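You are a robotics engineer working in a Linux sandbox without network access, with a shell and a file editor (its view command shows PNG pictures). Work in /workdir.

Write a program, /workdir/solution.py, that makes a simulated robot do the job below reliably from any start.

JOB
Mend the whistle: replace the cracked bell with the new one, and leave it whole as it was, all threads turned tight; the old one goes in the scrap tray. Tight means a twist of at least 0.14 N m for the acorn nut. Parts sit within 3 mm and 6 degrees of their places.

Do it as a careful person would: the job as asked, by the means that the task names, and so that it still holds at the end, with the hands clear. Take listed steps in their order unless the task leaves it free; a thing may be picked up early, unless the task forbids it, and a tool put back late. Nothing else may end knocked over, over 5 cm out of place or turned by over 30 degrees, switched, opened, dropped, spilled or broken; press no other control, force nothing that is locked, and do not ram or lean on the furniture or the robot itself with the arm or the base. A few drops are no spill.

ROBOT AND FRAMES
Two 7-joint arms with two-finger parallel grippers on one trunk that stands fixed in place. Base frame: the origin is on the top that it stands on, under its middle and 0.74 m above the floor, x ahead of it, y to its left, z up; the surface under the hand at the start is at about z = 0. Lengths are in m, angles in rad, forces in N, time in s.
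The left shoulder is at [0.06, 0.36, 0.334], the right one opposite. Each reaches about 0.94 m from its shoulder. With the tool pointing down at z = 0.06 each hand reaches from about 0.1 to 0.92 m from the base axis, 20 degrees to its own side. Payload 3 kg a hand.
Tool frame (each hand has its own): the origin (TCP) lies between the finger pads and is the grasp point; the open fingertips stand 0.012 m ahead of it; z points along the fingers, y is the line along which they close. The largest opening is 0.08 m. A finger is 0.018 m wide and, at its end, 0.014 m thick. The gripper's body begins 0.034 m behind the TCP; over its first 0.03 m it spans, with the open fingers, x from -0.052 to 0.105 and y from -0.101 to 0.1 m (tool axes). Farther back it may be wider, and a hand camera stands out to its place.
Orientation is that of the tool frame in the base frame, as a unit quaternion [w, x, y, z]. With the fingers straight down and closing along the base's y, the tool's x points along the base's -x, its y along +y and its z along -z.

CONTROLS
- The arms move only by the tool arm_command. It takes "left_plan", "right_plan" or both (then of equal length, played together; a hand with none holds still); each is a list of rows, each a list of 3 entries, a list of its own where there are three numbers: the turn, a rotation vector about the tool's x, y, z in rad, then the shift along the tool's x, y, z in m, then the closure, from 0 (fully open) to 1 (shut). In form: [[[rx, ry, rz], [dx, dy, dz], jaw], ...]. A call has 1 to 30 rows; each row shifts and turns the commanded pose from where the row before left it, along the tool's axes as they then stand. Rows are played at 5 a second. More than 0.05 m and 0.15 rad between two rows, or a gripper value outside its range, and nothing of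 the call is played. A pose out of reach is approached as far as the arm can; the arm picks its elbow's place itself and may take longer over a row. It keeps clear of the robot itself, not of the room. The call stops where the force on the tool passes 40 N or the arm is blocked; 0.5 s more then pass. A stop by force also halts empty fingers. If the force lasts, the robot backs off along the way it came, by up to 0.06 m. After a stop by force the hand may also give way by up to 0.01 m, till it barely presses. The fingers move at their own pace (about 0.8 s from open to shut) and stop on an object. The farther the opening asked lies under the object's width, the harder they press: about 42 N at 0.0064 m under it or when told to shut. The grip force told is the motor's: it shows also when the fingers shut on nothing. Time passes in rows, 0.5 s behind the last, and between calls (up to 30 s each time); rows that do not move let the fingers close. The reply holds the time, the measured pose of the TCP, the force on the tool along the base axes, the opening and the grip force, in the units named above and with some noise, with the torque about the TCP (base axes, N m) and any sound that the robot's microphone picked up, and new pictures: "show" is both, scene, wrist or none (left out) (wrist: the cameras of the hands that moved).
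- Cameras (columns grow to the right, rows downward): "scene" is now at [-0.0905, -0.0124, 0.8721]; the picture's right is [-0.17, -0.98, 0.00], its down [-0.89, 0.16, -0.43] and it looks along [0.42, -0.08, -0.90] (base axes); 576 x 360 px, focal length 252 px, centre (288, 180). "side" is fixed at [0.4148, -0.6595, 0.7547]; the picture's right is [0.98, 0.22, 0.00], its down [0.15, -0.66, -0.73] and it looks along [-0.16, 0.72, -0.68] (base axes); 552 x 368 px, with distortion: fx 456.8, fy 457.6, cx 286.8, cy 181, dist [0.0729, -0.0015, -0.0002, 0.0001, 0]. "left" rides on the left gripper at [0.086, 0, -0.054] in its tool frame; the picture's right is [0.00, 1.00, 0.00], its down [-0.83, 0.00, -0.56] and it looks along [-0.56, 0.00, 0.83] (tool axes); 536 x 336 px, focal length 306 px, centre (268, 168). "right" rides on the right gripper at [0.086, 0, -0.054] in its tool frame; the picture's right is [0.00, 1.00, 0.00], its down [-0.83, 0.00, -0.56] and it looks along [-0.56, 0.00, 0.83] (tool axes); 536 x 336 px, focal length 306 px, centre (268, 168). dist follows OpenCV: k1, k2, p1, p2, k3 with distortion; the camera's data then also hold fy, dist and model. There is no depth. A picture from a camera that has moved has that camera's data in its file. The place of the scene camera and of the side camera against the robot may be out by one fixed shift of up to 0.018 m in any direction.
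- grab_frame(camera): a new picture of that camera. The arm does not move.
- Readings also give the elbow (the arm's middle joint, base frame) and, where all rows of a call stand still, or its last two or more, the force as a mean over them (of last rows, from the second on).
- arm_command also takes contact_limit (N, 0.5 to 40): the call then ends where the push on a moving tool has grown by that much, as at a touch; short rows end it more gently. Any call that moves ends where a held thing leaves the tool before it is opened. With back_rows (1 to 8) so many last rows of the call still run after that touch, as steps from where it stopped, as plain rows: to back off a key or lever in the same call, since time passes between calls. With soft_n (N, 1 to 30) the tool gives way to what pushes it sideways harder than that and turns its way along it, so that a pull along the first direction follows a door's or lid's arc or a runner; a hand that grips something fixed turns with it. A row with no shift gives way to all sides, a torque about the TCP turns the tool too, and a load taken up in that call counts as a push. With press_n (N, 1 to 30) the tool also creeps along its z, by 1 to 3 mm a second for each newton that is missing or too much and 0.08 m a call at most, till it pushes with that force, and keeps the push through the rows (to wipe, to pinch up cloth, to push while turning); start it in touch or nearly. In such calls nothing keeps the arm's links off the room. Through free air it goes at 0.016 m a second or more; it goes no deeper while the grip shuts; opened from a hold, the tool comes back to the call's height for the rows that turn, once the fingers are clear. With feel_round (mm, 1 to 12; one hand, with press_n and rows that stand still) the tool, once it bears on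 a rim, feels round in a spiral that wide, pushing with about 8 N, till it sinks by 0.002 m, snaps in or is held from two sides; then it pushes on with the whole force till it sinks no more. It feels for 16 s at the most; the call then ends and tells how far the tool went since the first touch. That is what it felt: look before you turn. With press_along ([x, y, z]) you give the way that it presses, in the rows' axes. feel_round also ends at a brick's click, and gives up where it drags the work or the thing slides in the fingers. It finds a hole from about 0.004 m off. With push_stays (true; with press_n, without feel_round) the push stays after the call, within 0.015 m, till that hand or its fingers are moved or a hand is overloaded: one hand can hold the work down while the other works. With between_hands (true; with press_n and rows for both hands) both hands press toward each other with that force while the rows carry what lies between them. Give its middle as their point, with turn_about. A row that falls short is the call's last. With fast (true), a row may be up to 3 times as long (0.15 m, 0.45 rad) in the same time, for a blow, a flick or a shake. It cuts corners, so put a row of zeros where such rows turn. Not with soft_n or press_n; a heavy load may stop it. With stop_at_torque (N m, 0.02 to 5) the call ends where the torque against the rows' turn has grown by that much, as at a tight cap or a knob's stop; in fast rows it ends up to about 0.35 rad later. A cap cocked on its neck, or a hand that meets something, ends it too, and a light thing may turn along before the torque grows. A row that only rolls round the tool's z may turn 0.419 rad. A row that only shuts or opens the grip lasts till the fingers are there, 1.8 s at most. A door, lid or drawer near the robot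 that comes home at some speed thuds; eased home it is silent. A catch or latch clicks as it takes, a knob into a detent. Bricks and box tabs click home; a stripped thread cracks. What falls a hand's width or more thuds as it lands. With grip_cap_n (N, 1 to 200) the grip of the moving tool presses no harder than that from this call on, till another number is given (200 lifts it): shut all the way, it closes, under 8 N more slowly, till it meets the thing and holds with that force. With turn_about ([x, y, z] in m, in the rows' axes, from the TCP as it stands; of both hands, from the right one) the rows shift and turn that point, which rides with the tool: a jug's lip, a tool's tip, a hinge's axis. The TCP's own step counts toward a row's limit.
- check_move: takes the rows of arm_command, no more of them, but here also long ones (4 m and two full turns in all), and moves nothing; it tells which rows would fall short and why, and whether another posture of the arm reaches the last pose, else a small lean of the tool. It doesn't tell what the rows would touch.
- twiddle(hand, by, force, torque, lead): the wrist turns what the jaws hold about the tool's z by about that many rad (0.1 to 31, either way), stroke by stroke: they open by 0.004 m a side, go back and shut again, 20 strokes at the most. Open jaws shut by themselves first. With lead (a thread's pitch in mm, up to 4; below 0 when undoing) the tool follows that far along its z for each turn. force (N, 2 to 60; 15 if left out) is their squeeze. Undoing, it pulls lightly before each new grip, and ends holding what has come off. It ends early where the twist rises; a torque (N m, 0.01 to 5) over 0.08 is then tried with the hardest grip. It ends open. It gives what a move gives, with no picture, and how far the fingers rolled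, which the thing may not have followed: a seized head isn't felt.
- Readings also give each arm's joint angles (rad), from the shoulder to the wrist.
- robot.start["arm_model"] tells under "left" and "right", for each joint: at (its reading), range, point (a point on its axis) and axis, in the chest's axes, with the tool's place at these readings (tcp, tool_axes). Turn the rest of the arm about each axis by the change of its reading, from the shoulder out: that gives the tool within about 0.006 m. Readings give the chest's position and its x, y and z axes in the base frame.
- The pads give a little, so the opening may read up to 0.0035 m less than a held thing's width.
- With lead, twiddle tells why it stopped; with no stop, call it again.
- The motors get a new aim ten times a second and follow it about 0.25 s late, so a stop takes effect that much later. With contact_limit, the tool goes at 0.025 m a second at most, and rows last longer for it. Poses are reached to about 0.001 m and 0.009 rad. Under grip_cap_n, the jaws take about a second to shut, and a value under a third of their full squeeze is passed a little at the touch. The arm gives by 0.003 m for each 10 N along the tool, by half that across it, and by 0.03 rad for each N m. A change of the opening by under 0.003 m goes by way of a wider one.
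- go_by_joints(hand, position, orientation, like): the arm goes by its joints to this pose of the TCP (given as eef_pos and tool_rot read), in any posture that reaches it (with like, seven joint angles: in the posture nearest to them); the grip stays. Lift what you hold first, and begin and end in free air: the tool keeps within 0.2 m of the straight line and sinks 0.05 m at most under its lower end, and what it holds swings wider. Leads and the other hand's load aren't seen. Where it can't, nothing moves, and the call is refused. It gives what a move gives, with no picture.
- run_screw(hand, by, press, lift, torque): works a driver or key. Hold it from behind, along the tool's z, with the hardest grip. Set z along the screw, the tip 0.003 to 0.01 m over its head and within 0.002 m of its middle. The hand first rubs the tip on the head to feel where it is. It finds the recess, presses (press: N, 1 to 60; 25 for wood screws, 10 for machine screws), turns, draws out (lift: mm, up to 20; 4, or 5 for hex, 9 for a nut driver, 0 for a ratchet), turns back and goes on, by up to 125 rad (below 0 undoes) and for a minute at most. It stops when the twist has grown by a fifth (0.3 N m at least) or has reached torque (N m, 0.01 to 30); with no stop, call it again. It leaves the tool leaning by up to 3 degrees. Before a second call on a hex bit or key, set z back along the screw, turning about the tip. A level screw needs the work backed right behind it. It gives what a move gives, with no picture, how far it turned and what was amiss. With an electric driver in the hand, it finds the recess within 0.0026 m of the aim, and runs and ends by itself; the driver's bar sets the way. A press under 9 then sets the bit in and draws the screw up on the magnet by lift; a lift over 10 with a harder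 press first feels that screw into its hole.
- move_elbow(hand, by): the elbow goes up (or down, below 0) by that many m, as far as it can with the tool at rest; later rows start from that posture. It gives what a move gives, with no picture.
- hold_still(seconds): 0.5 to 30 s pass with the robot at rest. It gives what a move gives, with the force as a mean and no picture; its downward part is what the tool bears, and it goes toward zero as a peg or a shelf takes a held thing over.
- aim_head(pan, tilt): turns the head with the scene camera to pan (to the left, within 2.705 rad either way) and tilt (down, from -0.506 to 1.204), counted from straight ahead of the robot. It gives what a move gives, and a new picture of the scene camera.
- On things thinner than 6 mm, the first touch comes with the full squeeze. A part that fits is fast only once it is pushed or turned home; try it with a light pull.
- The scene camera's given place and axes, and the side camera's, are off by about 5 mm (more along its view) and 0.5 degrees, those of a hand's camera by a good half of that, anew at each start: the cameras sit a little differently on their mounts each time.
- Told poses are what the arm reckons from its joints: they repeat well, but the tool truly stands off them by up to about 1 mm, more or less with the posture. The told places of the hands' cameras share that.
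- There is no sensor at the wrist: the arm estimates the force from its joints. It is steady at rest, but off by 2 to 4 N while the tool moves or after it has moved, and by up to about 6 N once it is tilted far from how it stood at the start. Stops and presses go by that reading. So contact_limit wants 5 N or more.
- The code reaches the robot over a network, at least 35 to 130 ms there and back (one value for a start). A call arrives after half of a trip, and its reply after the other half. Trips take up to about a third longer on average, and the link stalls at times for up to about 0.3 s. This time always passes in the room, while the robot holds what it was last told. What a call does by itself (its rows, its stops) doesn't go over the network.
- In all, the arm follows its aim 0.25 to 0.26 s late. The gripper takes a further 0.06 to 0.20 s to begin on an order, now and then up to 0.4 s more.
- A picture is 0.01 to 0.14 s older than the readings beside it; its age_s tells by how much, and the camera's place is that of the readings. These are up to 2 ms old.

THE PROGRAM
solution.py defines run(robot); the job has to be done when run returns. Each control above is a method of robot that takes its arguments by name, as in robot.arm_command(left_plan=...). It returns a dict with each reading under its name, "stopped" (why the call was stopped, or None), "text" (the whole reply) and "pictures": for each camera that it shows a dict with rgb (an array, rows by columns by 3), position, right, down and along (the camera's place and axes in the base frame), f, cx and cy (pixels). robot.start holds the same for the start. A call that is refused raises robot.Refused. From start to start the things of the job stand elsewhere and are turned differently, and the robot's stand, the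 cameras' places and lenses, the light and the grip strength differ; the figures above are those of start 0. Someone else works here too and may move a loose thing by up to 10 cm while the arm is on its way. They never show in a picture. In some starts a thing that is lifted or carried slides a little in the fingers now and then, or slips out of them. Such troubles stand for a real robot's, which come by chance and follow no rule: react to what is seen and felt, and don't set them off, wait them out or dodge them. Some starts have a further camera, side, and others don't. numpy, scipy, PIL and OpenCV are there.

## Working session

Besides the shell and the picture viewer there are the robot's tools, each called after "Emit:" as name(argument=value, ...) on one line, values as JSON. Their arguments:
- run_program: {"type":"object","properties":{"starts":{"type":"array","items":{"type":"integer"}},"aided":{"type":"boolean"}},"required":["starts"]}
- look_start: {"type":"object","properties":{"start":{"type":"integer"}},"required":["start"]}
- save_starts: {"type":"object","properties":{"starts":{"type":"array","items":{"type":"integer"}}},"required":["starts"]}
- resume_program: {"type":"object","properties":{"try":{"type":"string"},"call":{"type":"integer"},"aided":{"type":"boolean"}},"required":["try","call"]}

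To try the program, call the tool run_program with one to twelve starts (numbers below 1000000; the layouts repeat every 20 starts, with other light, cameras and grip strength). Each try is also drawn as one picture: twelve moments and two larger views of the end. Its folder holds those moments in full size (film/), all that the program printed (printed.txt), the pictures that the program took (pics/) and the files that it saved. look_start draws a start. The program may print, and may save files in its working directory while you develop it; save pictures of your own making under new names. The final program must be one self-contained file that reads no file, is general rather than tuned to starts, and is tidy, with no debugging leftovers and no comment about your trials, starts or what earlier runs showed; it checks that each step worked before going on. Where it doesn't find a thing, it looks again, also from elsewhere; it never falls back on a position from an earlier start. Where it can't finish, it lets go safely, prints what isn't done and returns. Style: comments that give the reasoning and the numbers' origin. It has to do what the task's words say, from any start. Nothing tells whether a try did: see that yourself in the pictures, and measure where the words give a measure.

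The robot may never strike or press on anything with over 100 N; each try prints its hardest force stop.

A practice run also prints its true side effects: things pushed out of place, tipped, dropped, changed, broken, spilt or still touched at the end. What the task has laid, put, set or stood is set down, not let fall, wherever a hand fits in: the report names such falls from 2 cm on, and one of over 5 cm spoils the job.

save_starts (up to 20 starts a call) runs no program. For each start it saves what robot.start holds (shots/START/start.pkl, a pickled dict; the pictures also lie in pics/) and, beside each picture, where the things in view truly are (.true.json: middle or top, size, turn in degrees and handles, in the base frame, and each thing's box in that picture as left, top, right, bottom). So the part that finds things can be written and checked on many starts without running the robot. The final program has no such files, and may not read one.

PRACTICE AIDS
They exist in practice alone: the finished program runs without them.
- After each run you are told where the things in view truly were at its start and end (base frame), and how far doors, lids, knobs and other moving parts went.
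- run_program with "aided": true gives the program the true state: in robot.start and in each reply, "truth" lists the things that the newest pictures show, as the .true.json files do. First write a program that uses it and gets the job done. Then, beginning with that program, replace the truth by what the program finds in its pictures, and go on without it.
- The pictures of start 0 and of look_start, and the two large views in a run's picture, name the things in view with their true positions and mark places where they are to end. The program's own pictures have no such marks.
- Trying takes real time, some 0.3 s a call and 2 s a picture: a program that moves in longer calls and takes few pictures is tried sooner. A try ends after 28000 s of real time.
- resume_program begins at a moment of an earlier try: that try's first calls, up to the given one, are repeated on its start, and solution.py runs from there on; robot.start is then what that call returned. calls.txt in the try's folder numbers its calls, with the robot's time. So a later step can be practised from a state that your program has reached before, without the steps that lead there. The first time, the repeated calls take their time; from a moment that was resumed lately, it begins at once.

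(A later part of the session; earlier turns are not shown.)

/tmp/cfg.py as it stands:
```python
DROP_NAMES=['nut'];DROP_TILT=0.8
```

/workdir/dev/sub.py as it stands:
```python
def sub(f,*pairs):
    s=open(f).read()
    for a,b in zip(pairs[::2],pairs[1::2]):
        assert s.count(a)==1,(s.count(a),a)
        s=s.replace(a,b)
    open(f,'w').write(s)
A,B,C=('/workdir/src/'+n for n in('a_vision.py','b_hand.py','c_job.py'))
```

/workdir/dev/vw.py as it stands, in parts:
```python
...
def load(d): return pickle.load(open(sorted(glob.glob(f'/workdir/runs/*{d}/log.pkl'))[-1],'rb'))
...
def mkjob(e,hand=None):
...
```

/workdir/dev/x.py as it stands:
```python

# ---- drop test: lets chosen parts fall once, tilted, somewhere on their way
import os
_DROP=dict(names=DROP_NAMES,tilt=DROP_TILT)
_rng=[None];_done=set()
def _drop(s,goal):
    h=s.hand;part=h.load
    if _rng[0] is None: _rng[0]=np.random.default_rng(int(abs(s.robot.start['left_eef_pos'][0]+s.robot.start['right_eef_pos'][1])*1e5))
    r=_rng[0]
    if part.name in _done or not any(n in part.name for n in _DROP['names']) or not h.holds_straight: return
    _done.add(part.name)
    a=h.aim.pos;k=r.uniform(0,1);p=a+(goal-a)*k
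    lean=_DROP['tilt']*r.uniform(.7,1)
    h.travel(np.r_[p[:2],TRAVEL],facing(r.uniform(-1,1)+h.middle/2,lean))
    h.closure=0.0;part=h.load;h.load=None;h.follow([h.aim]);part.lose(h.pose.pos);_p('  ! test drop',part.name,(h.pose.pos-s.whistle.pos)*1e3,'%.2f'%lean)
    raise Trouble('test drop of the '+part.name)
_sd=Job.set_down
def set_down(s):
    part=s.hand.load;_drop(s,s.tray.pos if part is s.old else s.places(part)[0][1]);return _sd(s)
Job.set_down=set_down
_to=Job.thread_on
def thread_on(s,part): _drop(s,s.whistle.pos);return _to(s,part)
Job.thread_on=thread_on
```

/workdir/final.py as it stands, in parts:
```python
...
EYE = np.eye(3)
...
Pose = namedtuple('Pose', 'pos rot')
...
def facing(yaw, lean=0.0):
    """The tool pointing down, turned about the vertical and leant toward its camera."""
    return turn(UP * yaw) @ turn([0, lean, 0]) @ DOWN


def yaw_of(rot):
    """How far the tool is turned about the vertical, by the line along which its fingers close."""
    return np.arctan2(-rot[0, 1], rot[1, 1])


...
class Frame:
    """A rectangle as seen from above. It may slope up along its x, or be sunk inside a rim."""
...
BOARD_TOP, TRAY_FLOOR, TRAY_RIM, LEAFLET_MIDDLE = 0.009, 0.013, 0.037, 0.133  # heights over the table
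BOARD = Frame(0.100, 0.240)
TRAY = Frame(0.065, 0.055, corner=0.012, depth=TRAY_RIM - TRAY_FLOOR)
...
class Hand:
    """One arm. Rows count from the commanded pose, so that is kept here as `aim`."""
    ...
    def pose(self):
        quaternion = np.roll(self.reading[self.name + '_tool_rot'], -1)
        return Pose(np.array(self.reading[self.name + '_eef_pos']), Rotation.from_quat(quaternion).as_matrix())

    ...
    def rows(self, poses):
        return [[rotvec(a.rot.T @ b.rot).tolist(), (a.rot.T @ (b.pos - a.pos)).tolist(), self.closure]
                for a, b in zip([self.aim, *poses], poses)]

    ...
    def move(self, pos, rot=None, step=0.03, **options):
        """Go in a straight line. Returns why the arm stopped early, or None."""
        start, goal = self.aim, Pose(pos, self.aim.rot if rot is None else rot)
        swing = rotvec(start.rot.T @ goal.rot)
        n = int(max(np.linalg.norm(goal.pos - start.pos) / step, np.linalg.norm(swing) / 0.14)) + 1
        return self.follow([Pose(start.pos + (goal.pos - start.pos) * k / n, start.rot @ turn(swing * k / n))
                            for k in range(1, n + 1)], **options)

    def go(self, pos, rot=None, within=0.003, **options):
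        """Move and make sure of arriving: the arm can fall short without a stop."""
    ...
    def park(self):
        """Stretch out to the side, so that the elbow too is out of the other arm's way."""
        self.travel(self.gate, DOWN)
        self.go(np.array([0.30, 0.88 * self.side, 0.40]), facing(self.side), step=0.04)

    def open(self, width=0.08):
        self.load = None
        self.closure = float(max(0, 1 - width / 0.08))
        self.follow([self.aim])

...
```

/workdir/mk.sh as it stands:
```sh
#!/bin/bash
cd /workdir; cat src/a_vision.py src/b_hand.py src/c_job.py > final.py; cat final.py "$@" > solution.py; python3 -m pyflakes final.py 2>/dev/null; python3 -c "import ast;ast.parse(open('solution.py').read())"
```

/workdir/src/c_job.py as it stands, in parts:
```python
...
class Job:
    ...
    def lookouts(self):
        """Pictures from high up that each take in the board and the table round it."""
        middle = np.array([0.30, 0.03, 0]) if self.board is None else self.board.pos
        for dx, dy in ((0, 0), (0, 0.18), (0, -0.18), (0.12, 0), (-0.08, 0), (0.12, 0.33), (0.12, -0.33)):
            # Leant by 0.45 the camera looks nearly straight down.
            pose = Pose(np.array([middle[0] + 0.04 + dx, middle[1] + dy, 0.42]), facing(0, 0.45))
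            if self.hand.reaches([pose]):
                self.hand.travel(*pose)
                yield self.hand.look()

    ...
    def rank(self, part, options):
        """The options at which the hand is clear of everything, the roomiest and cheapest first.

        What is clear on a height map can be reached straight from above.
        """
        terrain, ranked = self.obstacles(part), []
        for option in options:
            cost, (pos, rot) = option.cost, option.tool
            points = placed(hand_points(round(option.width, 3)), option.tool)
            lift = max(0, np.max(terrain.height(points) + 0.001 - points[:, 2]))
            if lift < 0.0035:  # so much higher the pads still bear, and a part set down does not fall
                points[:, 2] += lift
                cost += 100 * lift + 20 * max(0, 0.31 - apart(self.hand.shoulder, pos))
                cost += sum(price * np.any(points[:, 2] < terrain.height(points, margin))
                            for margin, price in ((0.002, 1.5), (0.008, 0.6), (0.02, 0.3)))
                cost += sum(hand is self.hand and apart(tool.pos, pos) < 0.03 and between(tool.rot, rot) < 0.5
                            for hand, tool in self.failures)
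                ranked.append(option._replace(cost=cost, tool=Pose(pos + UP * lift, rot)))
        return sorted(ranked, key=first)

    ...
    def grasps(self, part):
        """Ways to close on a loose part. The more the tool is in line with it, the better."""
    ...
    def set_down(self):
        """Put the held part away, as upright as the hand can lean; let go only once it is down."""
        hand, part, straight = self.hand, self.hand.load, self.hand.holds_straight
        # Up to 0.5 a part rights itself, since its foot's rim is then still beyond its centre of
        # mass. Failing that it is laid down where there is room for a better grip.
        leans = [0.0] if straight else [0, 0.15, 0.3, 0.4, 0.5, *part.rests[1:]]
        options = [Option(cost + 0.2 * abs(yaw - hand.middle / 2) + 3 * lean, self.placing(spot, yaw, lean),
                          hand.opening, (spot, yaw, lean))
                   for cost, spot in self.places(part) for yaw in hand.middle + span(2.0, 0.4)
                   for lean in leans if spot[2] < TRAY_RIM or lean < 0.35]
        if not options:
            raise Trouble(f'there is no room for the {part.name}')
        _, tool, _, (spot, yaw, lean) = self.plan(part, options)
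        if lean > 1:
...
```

```bash
cd /workdir && python3 - <<'E'
import sys;sys.path[:0]=['dev']
from sub import *
sub(A,"""BOARD = Frame(""","""WALL = 0.37  # how far there is room behind the board's middle; the wall is a cm farther
BOARD = Frame(""")
sub(C,"""            if lift < 0.0035:  # so much higher the pads still bear, and a part set down does not fall
""","""            # Up to 3.5 mm higher the pads still bear, and a part that is set down does not fall.
            if lift < 0.0035 and points[:, 0].max() < self.board.pos[0] + WALL:
""","[0, 0.15, 0.3, 0.4, 0.5, *part.rests[1:]]","[0, 0.15, 0.3, 0.4, 0.5, np.pi / 2, part.rests[-1]]",
"middle = np.array([0.30, 0.03, 0]) if self.board is None","middle = np.array([0.28, 0.03, 0]) if self.board is None",
"((0, 0), (0, 0.18), (0, -0.18), (0.12, 0), (-0.08, 0), (0.12, 0.33), (0.12, -0.33))","((0, 0), (0, 0.18), (0, -0.18), (0.08, 0), (-0.08, 0), (0.08, 0.33), (0.08, -0.33))")
E
./mk.sh dev/probe.py /tmp/cfg.py dev/x.py; cat > dev/ev.sh <<'E'
#!/bin/bash
# events of a run from time $2 on
grep -v "sightings\|plan inspect\|see_load\|see_whistle\|see_nut\|rise\|wind_back\|comes_free\|-> \| take \|resting\|let_go\|has_followed\|force on the tool changed\|check_stem\|see_on_stem\|pick_\|measure\|see_frame" /workdir/runs/$1/dbg.txt | sed 's/   */ /g' | cut -c1-125 | awk -v t=${2:-0} '$1>=t' | head -${3:-40}
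E
chmod +x dev/ev.sh
```

```text
(no output)
```

Emit:
run_program(starts=[1,4,7,12], aided=true)

```text
start 1: the program ran to its end; ended at 1335 s after 943 calls; force stops 0; side effects: none; picture: runs/037_start1/film.png
truly, at the start (base frame, m): new bell middle [0.323, 0.314, 0.036], turned 28.0 degrees; lock collar middle [0.36, 0.12, 0.147], turned -90.0 degrees; acorn nut middle [0.36, 0.12, 0.167], turned -90.0 degrees; cracked bell middle [0.36, 0.12, 0.116], turned -90.0 degrees; scrap tray top [0.35, -0.03, 0.013], turned 90.0 degrees; leaflet middle [0.587, 0.097, 0.133], turned -94.0 degrees; scrap tray middle [0.35, -0.03, 0.023], turned -90.0 degrees; whistle body middle [0.36, 0.119, 0.085], turned -90.0 degrees; whistle board middle [0.35, 0.12, 0.005], turned -90.0 degrees
truly, at the end (base frame, m): new bell middle [0.36, 0.123, 0.116], turned 2.0 degrees; lock collar middle [0.36, 0.123, 0.147], turned -12.0 degrees; acorn nut middle [0.36, 0.122, 0.167], turned 4.0 degrees; cracked bell middle [0.35, -0.031, 0.04], turned -66.0 degrees; scrap tray top [0.35, -0.03, 0.013], turned 90.0 degrees
Trouble: test drop of the acorn nut.
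Trouble: the right hand stopped 1 mm short of its aim.
Trouble: the right hand stopped 2 mm short of its aim.
Trouble: the right hand stopped 28 mm short of its aim.
Trouble: the right hand stopped 27 mm short of its aim.
Trouble: the right hand stopped 55 mm short of its aim.
The whistle is mended.

start 4: the program ran to its end; ended at 1243 s after 858 calls; force stops 0; side effects: none; picture: runs/037_start4/film.png
truly, at the start (base frame, m): new bell middle [0.369, 0.185, 0.036], turned -175.0 degrees; lock collar middle [0.36, 0.02, 0.147], turned -90.0 degrees; acorn nut middle [0.36, 0.02, 0.167], turned -90.0 degrees; cracked bell middle [0.36, 0.02, 0.116], turned -90.0 degrees; scrap tray top [0.35, -0.13, 0.013], turned 90.0 degrees; leaflet middle [0.58, 0.047, 0.133], turned -94.0 degrees; scrap tray middle [0.35, -0.13, 0.023], turned -90.0 degrees; whistle body middle [0.36, 0.019, 0.085], turned -90.0 degrees; whistle board middle [0.35, 0.02, 0.005], turned -90.0 degrees
truly, at the end (base frame, m): new bell middle [0.358, 0.021, 0.116], turned 160.0 degrees; lock collar middle [0.359, 0.021, 0.147], turned -119.0 degrees; acorn nut middle [0.358, 0.021, 0.167], turned -113.0 degrees; cracked bell middle [0.349, -0.129, 0.04], turned -67.0 degrees; scrap tray top [0.35, -0.13, 0.013], turned 90.0 degrees
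Trouble: test drop of the acorn nut.
The whistle is mended.

start 7: the program ran to its end; ended at 1874 s after 1524 calls; force stops 0; side effects: none; picture: runs/037_start7/film.png
truly, at the start (base frame, m): new bell middle [0.312, 0.233, 0.036], turned -141.0 degrees; lock collar middle [0.26, 0.07, 0.147], turned -90.0 degrees; acorn nut middle [0.26, 0.07, 0.167], turned -90.0 degrees; cracked bell middle [0.26, 0.07, 0.116], turned -90.0 degrees; scrap tray top [0.25, -0.08, 0.013], turned 90.0 degrees; leaflet middle [0.465, -0.009, 0.133], turned -90.0 degrees; whistle body middle [0.26, 0.069, 0.085], turned -90.0 degrees; scrap tray middle [0.25, -0.08, 0.023], turned -90.0 degrees
truly, at the end (base frame, m): new bell middle [0.26, 0.067, 0.116], turned 168.0 degrees; lock collar middle [0.26, 0.067, 0.147], turned -120.0 degrees; acorn nut middle [0.26, 0.067, 0.167], turned -84.0 degrees; cracked bell middle [0.249, -0.08, 0.04], turned -67.0 degrees; scrap tray top [0.25, -0.079, 0.013], turned 90.0 degrees
Trouble: test drop of the acorn nut.
Trouble: the right hand stopped 50 mm short of its aim.
Trouble: the right hand stopped 48 mm short of its aim.
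Trouble: the right hand stopped 18 mm short of its aim.
Trouble: the right hand stopped 47 mm short of its aim.
Trouble: the right hand stopped 25 mm short of its aim.
Trouble: the right hand stopped 13 mm short of its aim.
Trouble: the right hand stopped 41 mm short of its aim.
Trouble: the right hand stopped 7 mm short of its aim.
Trouble: the left hand has no way to handle the acorn nut there.
Trouble: the left hand stopped 12 mm short of its aim.
Trouble: the left hand stopped 11 mm short of its aim.
Trouble: the left hand stopped 62 mm short of its aim.
Trouble: the left hand stopped 36 mm short of its aim.
Trouble: the left hand has no way to handle the acorn nut there.
The whistle is mended.

start 12: the program ran to its end; ended at 598 s after 447 calls; force stops 0; side effects: none; picture: runs/037_start12/film.png
truly, at the start (base frame, m): new bell middle [0.341, 0.152, 0.036], turned 153.0 degrees; lock collar middle [0.26, 0.02, 0.147], turned -90.0 degrees; acorn nut middle [0.26, 0.02, 0.167], turned -90.0 degrees; cracked bell middle [0.26, 0.02, 0.116], turned -90.0 degrees; scrap tray top [0.25, -0.13, 0.013], turned 90.0 degrees; leaflet middle [0.511, -0.028, 0.133], turned -89.0 degrees; scrap tray middle [0.25, -0.13, 0.023], turned -90.0 degrees; whistle body middle [0.26, 0.019, 0.085], turned -90.0 degrees
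truly, at the end (base frame, m): new bell middle [0.341, 0.152, 0.036], turned 153.0 degrees; lock collar middle [0.25, 0.17, 0.014], turned -66.0 degrees; acorn nut middle [0.218, 0.063, 0.024], turned -110.0 degrees; cracked bell middle [0.252, -0.125, 0.04], turned -111.0 degrees; scrap tray top [0.25, -0.13, 0.013], turned 90.0 degrees
Trouble: test drop of the acorn nut.
Trouble: the left hand has no way to handle the acorn nut there.
Trouble: the right hand has no way to handle the acorn nut there.
Trouble: the right hand has no way to handle the acorn nut there.
Trouble: the left hand has no way to handle the acorn nut there.
Trouble: the left hand has no way to handle the acorn nut there.
Trouble: the left hand has no way to handle the acorn nut there.
Trouble: the right hand has no way to handle the acorn nut there.
Not done: the new bell is not fitted; the lock collar is not fitted; the acorn nut is not fitted; the acorn nut is not tightened.
```

```bash
cd /workdir; for s in 1 4; do echo == $s; dev/ev.sh 037_start$s 330 45; done; echo == 12; dev/ev.sh 037_start12 290 16
```

```text
== 1
333 inspect acorn nut right
357 ! inspect the right hand stopped 1 mm short of its aim
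357 ! find the right hand stopped 1 mm short of its aim
357 recover right
368 find acorn nut right
382 inspect acorn nut right
407 ! inspect the right hand stopped 2 mm short of its aim
407 ! find the right hand stopped 2 mm short of its aim
407 recover right
417 find acorn nut right
431 inspect acorn nut right
457 ! inspect the right hand stopped 28 mm short of its aim
457 ! find the right hand stopped 28 mm short of its aim
457 recover right
468 find acorn nut right
481 inspect acorn nut right
507 ! inspect the right hand stopped 27 mm short of its aim
507 ! find the right hand stopped 27 mm short of its aim
507 recover right
517 find acorn nut right
531 inspect acorn nut right
557 ! inspect the right hand stopped 55 mm short of its aim
557 ! find the right hand stopped 55 mm short of its aim
557 recover right
568 find acorn nut right
581 inspect acorn nut right
612 fit #54 inspect acorn nut q 0.80 [171.9 155.9 10.2] err [-0.1 0.9 0.2] tilt 103/104
612 put_away acorn nut right
625 calibrate left
648 fit #58 calibrate whistle body q 0.79 [360.3 122.4 84.2] err [ 0.3 0.4 -0.8] tilt 0/0
677 hold [-13.3 -0. -2. ] 0.0211 19.3
678 set_down left
678 plan set_down cost 5.1 [398. 254.7 24.9] yaw -0 lean -29 1.5707963267948966
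703 inspect acorn nut left
738 fit #64 inspect acorn nut q 0.81 [392.3 255.6 18.4] err [-0.7 0.6 -0.6] tilt 103/104
738 put_away acorn nut right
767 hold [-9.7 -0. 8.6] 0.0211 21.0
768 set_down right
768 plan set_down cost 2.5 [329.3 311.9 78.9] yaw -23 lean -60 0.3
793 inspect acorn nut right
819 fit #70 inspect acorn nut q 0.55 [326.1 314.6 78. ] err [0.1 0.6 0. ] tilt 0/0
819 put_away acorn nut right
846 hold [-0.1 0.7 13. ] 0.0212 21.2
847 set_down right
847 plan set_down cost 0.4 [410.8 268.9 22. ] yaw 23 lean 0 0.0
== 4
330 inspect acorn nut right
360 fit #38 inspect acorn nut q 0.93 [306. 128.8 18.1] err [-0. 0.8 -0.9] tilt 105/104
360 put_away acorn nut right
385 hold [12.9 0. -0.4] 0.0212 21.9
386 set_down right
386 plan set_down cost 5.1 [286.5 125.6 24.3] yaw -0 lean 20 1.5707963267948966
413 inspect acorn nut right
438 fit #45 inspect acorn nut q 0.93 [291.6 127.9 18.1] err [-0.4 0.9 0.1] tilt 105/104
438 put_away acorn nut right
449 calibrate left
474 fit #49 calibrate whistle body q 0.77 [359.3 21.4 84.2] err [ 0.3 1.4 -0.8] tilt 0/0
498 hold [13. -0. -0.1] 0.0212 21.8
499 set_down left
499 plan set_down cost 5.2 [286.8 125.6 23.8] yaw -0 lean 14 1.5707963267948966
523 inspect acorn nut left
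562 fit #55 inspect acorn nut q 0.93 [291. 124.8 18.2] err [-0. 0.8 -0.8] tilt 105/104
562 put_away acorn nut right
591 hold [11.9 0. 4.7] 0.0211 22.2
592 set_down right
592 plan set_down cost 5.2 [288. 122.6 25. ] yaw 69 lean 2 1.5707963267948966
617 inspect acorn nut right
641 fit #61 inspect acorn nut q 0.87 [288.3 127.8 18.4] err [-0.7 0.8 -0.6] tilt 104/104
641 put_away acorn nut right
688 hold [ 8.1 -0. 10.9] 0.0209 22.1
689 set_down left
689 plan set_down cost 1.2 [368.7 192.5 77.8] yaw -92 lean 56 0.15
716 inspect acorn nut left
753 fit #67 inspect acorn nut q 0.59 [368.2 187.5 78. ] err [-0.8 0.5 0. ] tilt 0/0
753 put_away acorn nut right
778 hold [ 0.2 0.8 12.6] 0.0211 22.1
780 set_down right
780 plan set_down cost 0.6 [274.7 155. 22. ] yaw 23 lean 0 0.0
803 fit #74 set_down acorn nut q 0.91 [273.8 156. 24. ] err [-0.2 1. 0. ] tilt 0/0
803 put_away lock collar right
818 hold [-0. 0.7 13.3] 0.0231 22.2
825 set_down right
825 plan set_down cost 0.7 [289.2 230. 22.3] yaw -0 lean -0 0.0
848 fit #79 set_down lock collar q 0.84 [290.7 230. 13.5] err [-0.3 0. -0.5] tilt 0/0
848 put_away cracked bell right
865 hold [ 0.2 0.3 42.9] 0.0419 22.0
874 set_down right
874 plan set_down cost 0.0 [ 348.8 -128.9 55.9] yaw 23 lean -0 0.0
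896 fit #85 set_down cracked bell q 0.85 [ 348.6 -129.2 40. ] err [-0.4 0.8 -0. ] tilt 0/0
896 put_on new bell right
920 hold [-0.2 0.7 43.7] 0.0417 21.5
== 12
315 hold [-0.1 0.4 13.3] 0.0209 43.9
336 stop [257.8 26.7 244.6] ['heard: thud'] F [-1.5, -0.4, 3.3]
336 ! test drop acorn nut [ -3.7 5.5 235.6] 0.60
336 ! put_away test drop of the acorn nut
336 recover right
342 find acorn nut right
354 inspect acorn nut right
381 fit #39 inspect acorn nut q 0.76 [218.9 62.2 24. ] err [ 0.9 -0.8 -0. ] tilt 0/0
381 put_away lock collar right
398 hold [ 0.1 0. 12.9] 0.0233 21.4
404 set_down right
404 plan set_down cost 0.3 [250.9 169.8 22. ] yaw 23 lean -0 0.0
428 fit #44 set_down lock collar q 0.73 [250.9 170. 13.5] err [ 0.9 0. -0.5] tilt 0/0
428 put_away cracked bell right
440 calibrate left
466 fit #48 calibrate whistle body q 0.77 [260.3 18.1 84.2] err [ 0.3 -0.9 -0.8] tilt 0/0
```

```bash
cd /workdir && dev/ev.sh 037_start7 330 100
```

```text
330 stop [243.3 103.2 244.2] ['heard: thud'] F [-0.4, -1.4, 2.4]
330 ! test drop acorn nut [-17.9 32.4 235.2] 0.78
330 ! put_away test drop of the acorn nut
330 recover right
335 find acorn nut right
348 inspect acorn nut right
379 fit #39 inspect acorn nut q 0.94 [332.9 156.5 18.5] err [ 0.9 0.5 -0.5] tilt 103/104
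379 put_away acorn nut right
412 hold [ 1.8 15. 5. ] 0.031 18.9
413 set_down right
413 plan set_down cost 5.1 [192. 174.5 24.9] yaw 0 lean 0 1.5707963267948966
438 inspect acorn nut right
446 ! inspect the right hand stopped 50 mm short of its aim
446 ! set_down the right hand stopped 50 mm short of its aim
446 ! put_away the right hand stopped 50 mm short of its aim
446 recover right
452 find acorn nut right
454 ! find the right hand stopped 48 mm short of its aim
454 recover right
465 find acorn nut right
471 inspect acorn nut right
496 ! inspect the right hand stopped 18 mm short of its aim
496 ! find the right hand stopped 18 mm short of its aim
496 recover right
507 find acorn nut right
512 inspect acorn nut right
539 ! inspect the right hand stopped 47 mm short of its aim
539 ! find the right hand stopped 47 mm short of its aim
539 recover right
550 find acorn nut right
556 inspect acorn nut right
586 fit #51 inspect acorn nut q 0.79 [191.2 174.1 18.1] err [0.2 0.1 0.1] tilt 102/104
586 put_away acorn nut right
614 hold [-12. 0. 4.3] 0.0211 19.8
615 set_down right
615 plan set_down cost 5.4 [267.5 176.7 24.6] yaw 46 lean -2 1.5707963267948966
642 inspect acorn nut right
662 fit #57 inspect acorn nut q 0.91 [263.5 172.8 19. ] err [0.5 0.8 0. ] tilt 105/104
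662 put_away acorn nut right
687 hold [-12.7 0. 1.7] 0.021 19.1
689 set_down right
689 plan set_down cost 5.4 [175.1 162.2 23.4] yaw 92 lean -8 1.5707963267948966
715 inspect acorn nut right
721 ! inspect the right hand stopped 25 mm short of its aim
721 ! set_down the right hand stopped 25 mm short of its aim
721 ! put_away the right hand stopped 25 mm short of its aim
721 recover right
726 find acorn nut right
731 inspect acorn nut right
759 fit #64 inspect acorn nut q 0.90 [174.7 156.9 18.6] err [ 0.7 0.9 -0.4] tilt 103/104
759 put_away acorn nut right
787 hold [-12. -0. 3.6] 0.021 18.5
788 set_down right
788 plan set_down cost 5.4 [202.9 206.7 24.1] yaw 138 lean -3 1.5707963267948966
814 inspect acorn nut right
822 ! inspect the right hand stopped 13 mm short of its aim
822 ! set_down the right hand stopped 13 mm short of its aim
822 ! put_away the right hand stopped 13 mm short of its aim
822 recover right
827 find acorn nut right
829 ! find the right hand stopped 41 mm short of its aim
829 recover right
841 find acorn nut right
847 inspect acorn nut right
879 fit #71 inspect acorn nut q 0.90 [207.5 203.2 18.5] err [ 0.5 0.2 -0.5] tilt 105/104
879 put_away acorn nut right
910 hold [-11.8 0. 4.2] 0.0211 19.5
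912 set_down right
912 plan set_down cost 5.4 [202. 175.6 24.8] yaw 160 lean -3 1.5707963267948966
938 inspect acorn nut right
950 calibrate left
977 fit #79 calibrate whistle body q 0.79 [261.4 70.1 84.2] err [ 0.4 1.1 -0.8] tilt 0/0
997 fit #81 inspect acorn nut q 0.85 [208.6 172.1 18.5] err [ 0.6 0.1 -0.5] tilt 104/104
997 put_away acorn nut left
1023 hold [12.7 0. 3.7] 0.0212 18.4
1025 set_down left
1025 plan set_down cost 6.2 [294.3 161.6 24. ] yaw -69 lean 2 1.5707963267948966
1048 inspect acorn nut left
1082 fit #87 inspect acorn nut q 0.90 [296.2 157.4 18.4] err [ 0.2 0.4 -0.6] tilt 104/104
1082 put_away acorn nut right
1107 hold [-12.2 -0. 0.7] 0.0212 19.3
1108 set_down right
1108 plan set_down cost 5.1 [207.6 191.9 23.7] yaw 46 lean -13 1.5707963267948966
1115 stop [214.3 189.4 268.9] stopped in row 9 (left hand): the arm was blocked (arm near [] F [-0.2, -1.5, 0.7]
1115 ! set_down the right hand stopped 7 mm short of its aim
1115 ! put_away the right hand stopped 7 mm short of its aim
1115 recover right
1121 set_down right
1121 plan set_down cost 5.4 [176.5 192.6 23.7] yaw 69 lean -13 1.5707963267948966
1143 inspect acorn nut right
1157 ! inspect the left hand has no way to handle the acorn nut there
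1157 ! set_down the left hand has no way to handle the acorn nut there
1157 recover left
1168 find acorn nut left
1173 inspect acorn nut left
1203 fit #94 inspect acorn nut q 0.94 [174.6 189.3 18.9] err [ 0.6 0.3 -0.1] tilt 105/104
1203 put_away acorn nut left
1212 ! put_away the left hand stopped 12 mm short of its aim
1212 recover left
1218 put_away acorn nut left
```

```bash
cd /workdir && grep -h " stop " runs/037_start{1,7}/dbg.txt | grep -v "force on the tool changed\|thud" | cut -c1-150 | head -12; grep -B3 "stopped .* mm short" runs/037_start1/dbg.txt | grep -v "find\|^--" | cut -c1-150 | head -14; grep -B2 "! .* mm short" runs/037_start7/dbg.txt | grep "plan" | cut -c1-150; grep -c check_move runs/037_start12/calls.txt
python3 - <<'E'
import sys;sys.path[:0]=['dev']
from vw import *
L=load('037_start12');e=[e for e in L if 'state' in e][-1]
for hand in('right','left'):
    j=mkjob(e,hand);j.old.pose=Pose(np.array([.252,-.125,.013]),EYE);o=j.rank(j.nut,j.grasps(j.nut));print(hand,len(o),[(round(float(x.cost),1),int(np.degrees(yaw_of(x.tool.rot))),int(np.degrees(np.arcsin(-x.tool.rot[2,0])))) for x in o[:12]])
print(j.nut.pose.pos,j.whistle.pos,j.stack)
E
```

```text
1115    stop [214.3 189.4 268.9] stopped in row 9 (left hand): the arm was blocked (arm near  [] F [-0.2, -1.5, 0.7]
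1543    stop [261.   70.3 131.6] stopped in row 29 (right hand): the force on the tool change [] F [-1.4, -0.8, 1.3]
1588    stop [262.2  70.  155.5] stopped in row 11 (right hand): the force on the tool change [] F [-0.5, -1.5, 2.3]
333 inspect acorn nut right
343   plan inspect cost 0.7 [172.2 156.3 130. ] yaw -6 lean -0 
354   plan inspect cost 0.7 [172.2 156.3 130. ] yaw 97 lean -0 
357   ! inspect the right hand stopped 1 mm short of its aim
382 inspect acorn nut right
392   plan inspect cost 0.7 [172.  156.1 130. ] yaw -6 lean -0 
403   plan inspect cost 1.6 [172.  156.1 130. ] yaw 97 lean -0 
407   ! inspect the right hand stopped 2 mm short of its aim
431 inspect acorn nut right
443   plan inspect cost 0.7 [172.5 155.9 130. ] yaw -6 lean -0 
453   plan inspect cost 1.2 [201.9 150.  130. ] yaw 97 lean -0 
457   ! inspect the right hand stopped 28 mm short of its aim
481 inspect acorn nut right
492   plan inspect cost 0.7 [172.3 155.8 130. ] yaw -6 lean -0 
439   plan inspect cost 1.6 [190.2 174.5 130. ] yaw -6 lean -0 
442   plan inspect cost 1.9 [219.9 122.4 130. ] yaw 97 lean -0 
481   plan inspect cost 1.6 [192.  178.9 130. ] yaw -6 lean -0 
491   plan inspect cost 2.7 [220.1 125.9 130. ] yaw 143 lean -0 
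524   plan inspect cost 1.6 [190.2 174.5 130. ] yaw -6 lean -0 
534   plan inspect cost 2.9 [219.9 122.4 130. ] yaw 97 lean -0 
716   plan inspect cost 1.2 [194.4 136.5 130. ] yaw -6 lean -0 
816   plan inspect cost 2.0 [224.2 147.5 170. ] yaw -6 lean -0 
1108   plan set_down cost 5.1 [207.6 191.9  23.7] yaw 46 lean -13 1.5707963267948966
1205   plan pick_loose cost 6.6 [175.2 190.9  24.9] yaw -120 lean -52 
1219   plan pick_loose cost 7.3 [175.2 190.9  24.6] yaw -111 lean -23 
1232   plan pick_loose cost 7.1 [175.2 190.9  25. ] yaw 60 lean 34 
1248   plan pick_loose cost 7.6 [175.2 190.9  24.9] yaw -120 lean -52 
11
right 1 [(4.3, -45, 17)]
left 1 [(4.1, -45, 17)]
[0.22 0.06 0.01] [0.26 0.02 0.01] []
```

```bash
cd /workdir && cat > dev/touch2.py <<'E'

def run(robot):
    np.set_printoptions(precision=2,suppress=True)
    r=Hand(robot,'right');l=Hand(robot,'left');l.park()
    for park,yaw in(((0.30,0.88,0.40),1),((0.0,0.92,0.40),1.7),((-0.2,0.86,0.40),2.0)):
        l.move(np.array(park),facing(yaw));l.aim=l.pose
        print('park',l.pose.pos,np.array(l.reading['left_joint angles']),l.reading['left_elbow'])
        for p in((0.172,0.156),(0.19,0.2),(0.23,0.24)):
            out=[]
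            for y in(0,1.7,3.2):
                r.go(np.array([0.3,0.05,0.3]),facing(y))
                poses=[Pose(np.r_[p,z],facing(y)) for z in(0.245,0.10)]
                t=robot.check_move(right_plan=r.rows(poses))['text']
                e=[]
                for P in poses:
                    s=r.move(*P);e.append(int(np.linalg.norm(r.pose.pos-P.pos)*1e3));r.aim=r.pose
                out.append((y,t[:5],e,s and s[30:70]))
                if y==1.7 and p[0]<.18 and yaw==1: print(t[:400],r.reading['text'][:300])
                r.move(np.r_[r.aim.pos[:2],.26]);r.aim=r.pose;r.go(np.array([0.3,0.05,0.3]))
            r.go(np.array([0.3,0.05,0.3]),facing(1.6))
            print(p,out)
E
./mk.sh dev/touch2.py
```

```text
(no output)
```

Emit:
run_program(starts=[6], aided=true)

```text
start 6: the program ran to its end; ended at 318 s after 177 calls; force stops 0; side effects: none; picture: runs/038_start6/film.png
truly, at the start (base frame, m): new bell middle [0.369, 0.118, 0.036], turned 115.0 degrees; lock collar middle [0.36, -0.08, 0.147], turned -90.0 degrees; acorn nut middle [0.36, -0.08, 0.167], turned -90.0 degrees; cracked bell middle [0.36, -0.08, 0.116], turned -90.0 degrees; scrap tray top [0.35, -0.23, 0.013], turned 90.0 degrees; leaflet middle [0.573, -0.206, 0.133], turned -87.0 degrees; whistle body middle [0.36, -0.081, 0.085], turned -90.0 degrees; whistle board middle [0.35, -0.08, 0.005], turned -90.0 degrees
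truly, at the end (base frame, m): new bell middle [0.369, 0.118, 0.036], turned 115.0 degrees; lock collar middle [0.36, -0.08, 0.147], turned -90.0 degrees; acorn nut middle [0.36, -0.08, 0.167], turned -90.0 degrees; cracked bell middle [0.36, -0.08, 0.116], turned -90.0 degrees; scrap tray top [0.35, -0.23, 0.013], turned 90.0 degrees; whistle body middle [0.36, -0.081, 0.085], turned -90.0 degrees; whistle board middle [0.35, -0.08, 0.005], turned -90.0 degrees; scrap tray middle [0.35, -0.23, 0.023], turned -90.0 degrees; leaflet middle [0.573, -0.206, 0.133], turned -87.0 degrees
park [0.3  0.88 0.4 ] [-0.16  0.07 -1.    1.85  0.06  1.26 -0.18] [0.1129, 0.4391, 0.6469]
every row is in reach t: 26.1
left_eef_pos: [0.3004, 0.8799, 0.4005]
left_tool_rot: [0.001, -0.479, 0.878, 0.0]
left_force: [-0.1, -0.6, 0.3]
left_moment: [0.22, -0.22, 0.23]
left_grip_width: 0.08
left_finger_force: 0.0
left_joint angles: [-0.162, 0.065, -1.0, 1.848, 0.058, 1.258, -0.18]
left_elbow: [0.1129, 0.4391, 0.64
(0.172, 0.156) [(0, 'every', [1, 1], None), (1.7, 'every', [0, 1], None), (3.2, 'every', [0, 1], None)]
(0.19, 0.2) [(0, 'every', [1, 1], None), (1.7, 'every', [1, 0], None), (3.2, 'every', [0, 0], None)]
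(0.23, 0.24) [(0, 'right', [6, 1], None), (1.7, 'every', [0, 0], None), (3.2, 'every', [0, 1], None)]
park [-0.    0.92  0.4 ] [-0.37  0.03 -1.32  1.88  0.03  1.26  0.  ] [0.0579, 0.445, 0.6491]
(0.172, 0.156) [(0, 'every', [0, 0], None), (1.7, 'every', [1, 0], None), (3.2, 'right', [7, 0], None)]
(0.19, 0.2) [(0, 'every', [0, 0], None), (1.7, 'every', [1, 1], None), (3.2, 'right', [13, 147], None)]
(0.23, 0.24) [(0, 'right', [22, 100], None), (1.7, 'right', [11, 107], None), (3.2, 'every', [1, 125], None)]
park [-0.2   0.86  0.4 ] [-0.4  -0.16 -1.58  1.88 -0.17  1.26  0.07] [-0.0199, 0.416, 0.6459]
(0.172, 0.156) [(0, 'every', [1, 0], None), (1.7, 'every', [1, 1], None), (3.2, 'right', [8, 0], None)]
(0.19, 0.2) [(0, 'every', [1, 0], None), (1.7, 'every', [0, 0], None), (3.2, 'right', [13, 146], None)]
(0.23, 0.24) [(0, 'right', [20, 100], None), (1.7, 'right', [12, 108], None), (3.2, 'every', [0, 116], None)]
```

```bash
cd /workdir && python3 - <<'E'
import pickle,numpy as np
np.set_printoptions(precision=3,suppress=True,linewidth=200)
for n in range(20):
    s=pickle.load(open(f'shots/{n}/start.pkl','rb'));m=s['arm_model']
    if n==0:
        print(m['left'].keys() if isinstance(m['left'],dict) else m['left'])
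        for h in('left','right'):
            for j in m[h]['joints']: print(h,j)
    print(n,np.array(s['chest position']),[m[h]['joints'][1]['point'] for h in('left','right')],s['left_eef_pos'],s['right_eef_pos'])
E
```

```text
dict_keys(['at', 'range', 'point', 'axis', 'slides', 'tcp', 'tool_axes'])Traceback (most recent call last):
  File "<stdin>", line 8, in <module>
KeyError: 'joints'
```

```bash
cd /workdir && python3 - <<'E'
import pickle,numpy as np
np.set_printoptions(precision=3,suppress=True,linewidth=200)
for n in range(20):
    s=pickle.load(open(f'shots/{n}/start.pkl','rb'));m=s['arm_model']
    if n==0:
        for h in('left','right'): print(h,m[h]['range'],np.array(m[h]['axis'])[[0,2,6]].tolist())
    print(n,np.array(s['chest position']),[m[h]['point'][1] for h in('left','right')],np.array(s['left_eef_pos']),np.array(s['right_eef_pos']),np.array(s['left_joint angles'])[[0,2]])
E
```

```text
left [[-2.86234, 2.86234], [-1.72788, 1.72788], [-2.86234, 2.86234], [0.10472, 3.03687], [-2.86234, 2.86234], [-0.57596, 3.12414], [-3.64774, 2.07694]] [[0.0, 0.0, -1.0], [0.2725, -0.0313, -0.9616], [0.0002, 0.0018, 1.0]]
right [[-2.86234, 2.86234], [-1.72788, 1.72788], [-2.86234, 2.86234], [0.10472, 3.03687], [-2.86234, 2.86234], [-0.57596, 3.12414], [-3.64774, 2.07694]] [[0.0, 0.0, 1.0], [-0.0848, -0.0065, 0.9964], [0.0002, 0.0004, -1.0]]
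0 [-0.    -0.     0.334] [[0.06, 0.36, 0.0], [0.06, -0.36, 0.0]] [0.501 0.255 0.328] [ 0.587 -0.276  0.407] [0.113 0.113]
1 [0.    0.    0.334] [[0.06, 0.36, 0.0], [0.06, -0.36, 0.0]] [0.47  0.358 0.419] [ 0.557 -0.054  0.327] [ 0.04  -0.028]
2 [-0.     0.     0.334] [[0.06, 0.36, 0.0], [0.06, -0.36, 0.0]] [0.476 0.395 0.392] [ 0.598 -0.158  0.378] [-0.059 -0.023]
3 [-0.    -0.     0.334] [[0.06, 0.36, 0.0], [0.06, -0.36, 0.0]] [0.492 0.383 0.345] [ 0.477 -0.091  0.43 ] [-0.058  0.005]
4 [-0.    -0.     0.334] [[0.06, 0.36, 0.0], [0.06, -0.36, 0.0]] [0.57  0.327 0.35 ] [ 0.52  -0.126  0.37 ] [0.    0.063]
5 [0.    0.    0.334] [[0.06, 0.36, 0.0], [0.06, -0.36, 0.0]] [0.515 0.344 0.371] [ 0.617 -0.178  0.378] [ 0.038 -0.003]
6 [-0.     0.     0.334] [[0.06, 0.36, 0.0], [0.06, -0.36, 0.0]] [0.48  0.066 0.407] [ 0.509 -0.393  0.408] [0.531 0.075]
7 [0.    0.    0.334] [[0.06, 0.36, 0.0], [0.06, -0.36, 0.0]] [0.439 0.306 0.429] [ 0.558 -0.046  0.334] [0.122 0.016]
8 [0.    0.    0.334] [[0.06, 0.36, 0.0], [0.06, -0.36, 0.0]] [0.466 0.137 0.369] [ 0.429 -0.298  0.373] [0.367 0.126]
9 [-0.    -0.     0.334] [[0.06, 0.36, 0.0], [0.06, -0.36, 0.0]] [0.485 0.    0.398] [ 0.376 -0.38   0.419] [0.564 0.138]
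10 [-0.    -0.     0.334] [[0.06, 0.36, 0.0], [0.06, -0.36, 0.0]] [0.537 0.397 0.426] [ 0.48  -0.069  0.434] [-0.068 -0.009]
11 [ 0.    -0.     0.334] [[0.06, 0.36, 0.0], [0.06, -0.36, 0.0]] [0.525 0.424 0.366] [ 0.553 -0.063  0.379] [-0.124 -0.01 ]
12 [-0.     0.     0.334] [[0.06, 0.36, 0.0], [0.06, -0.36, 0.0]] [0.521 0.239 0.389] [ 0.453 -0.173  0.377] [0.126 0.12 ]
13 [-0.    -0.     0.334] [[0.06, 0.36, 0.0], [0.06, -0.36, 0.0]] [0.505 0.388 0.34 ] [0.536 0.005 0.334] [-0.068  0.003]
14 [ 0.    -0.     0.334] [[0.06, 0.36, 0.0], [0.06, -0.36, 0.0]] [0.501 0.327 0.326] [ 0.474 -0.102  0.368] [0.056 0.017]
15 [ 0.    -0.     0.334] [[0.06, 0.36, 0.0], [0.06, -0.36, 0.0]] [0.468 0.409 0.409] [ 0.477 -0.086  0.409] [-0.08  -0.033]
16 [0.    0.    0.334] [[0.06, 0.36, 0.0], [0.06, -0.36, 0.0]] [0.542 0.387 0.41 ] [ 0.478 -0.082  0.354] [-0.056  0.   ]
17 [-0.     0.     0.334] [[0.06, 0.36, 0.0], [0.06, -0.36, 0.0]] [0.516 0.392 0.415] [ 0.485 -0.012  0.356] [-0.04  -0.026]
18 [0.    0.    0.334] [[0.06, 0.36, 0.0], [0.06, -0.36, 0.0]] [0.582 0.132 0.365] [ 0.523 -0.368  0.414] [0.316 0.098]
19 [0.    0.    0.334] [[0.06, 0.36, 0.0], [0.06, -0.36, 0.0]] [0.472 0.271 0.329] [ 0.572 -0.102  0.365] [0.119 0.089]
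```

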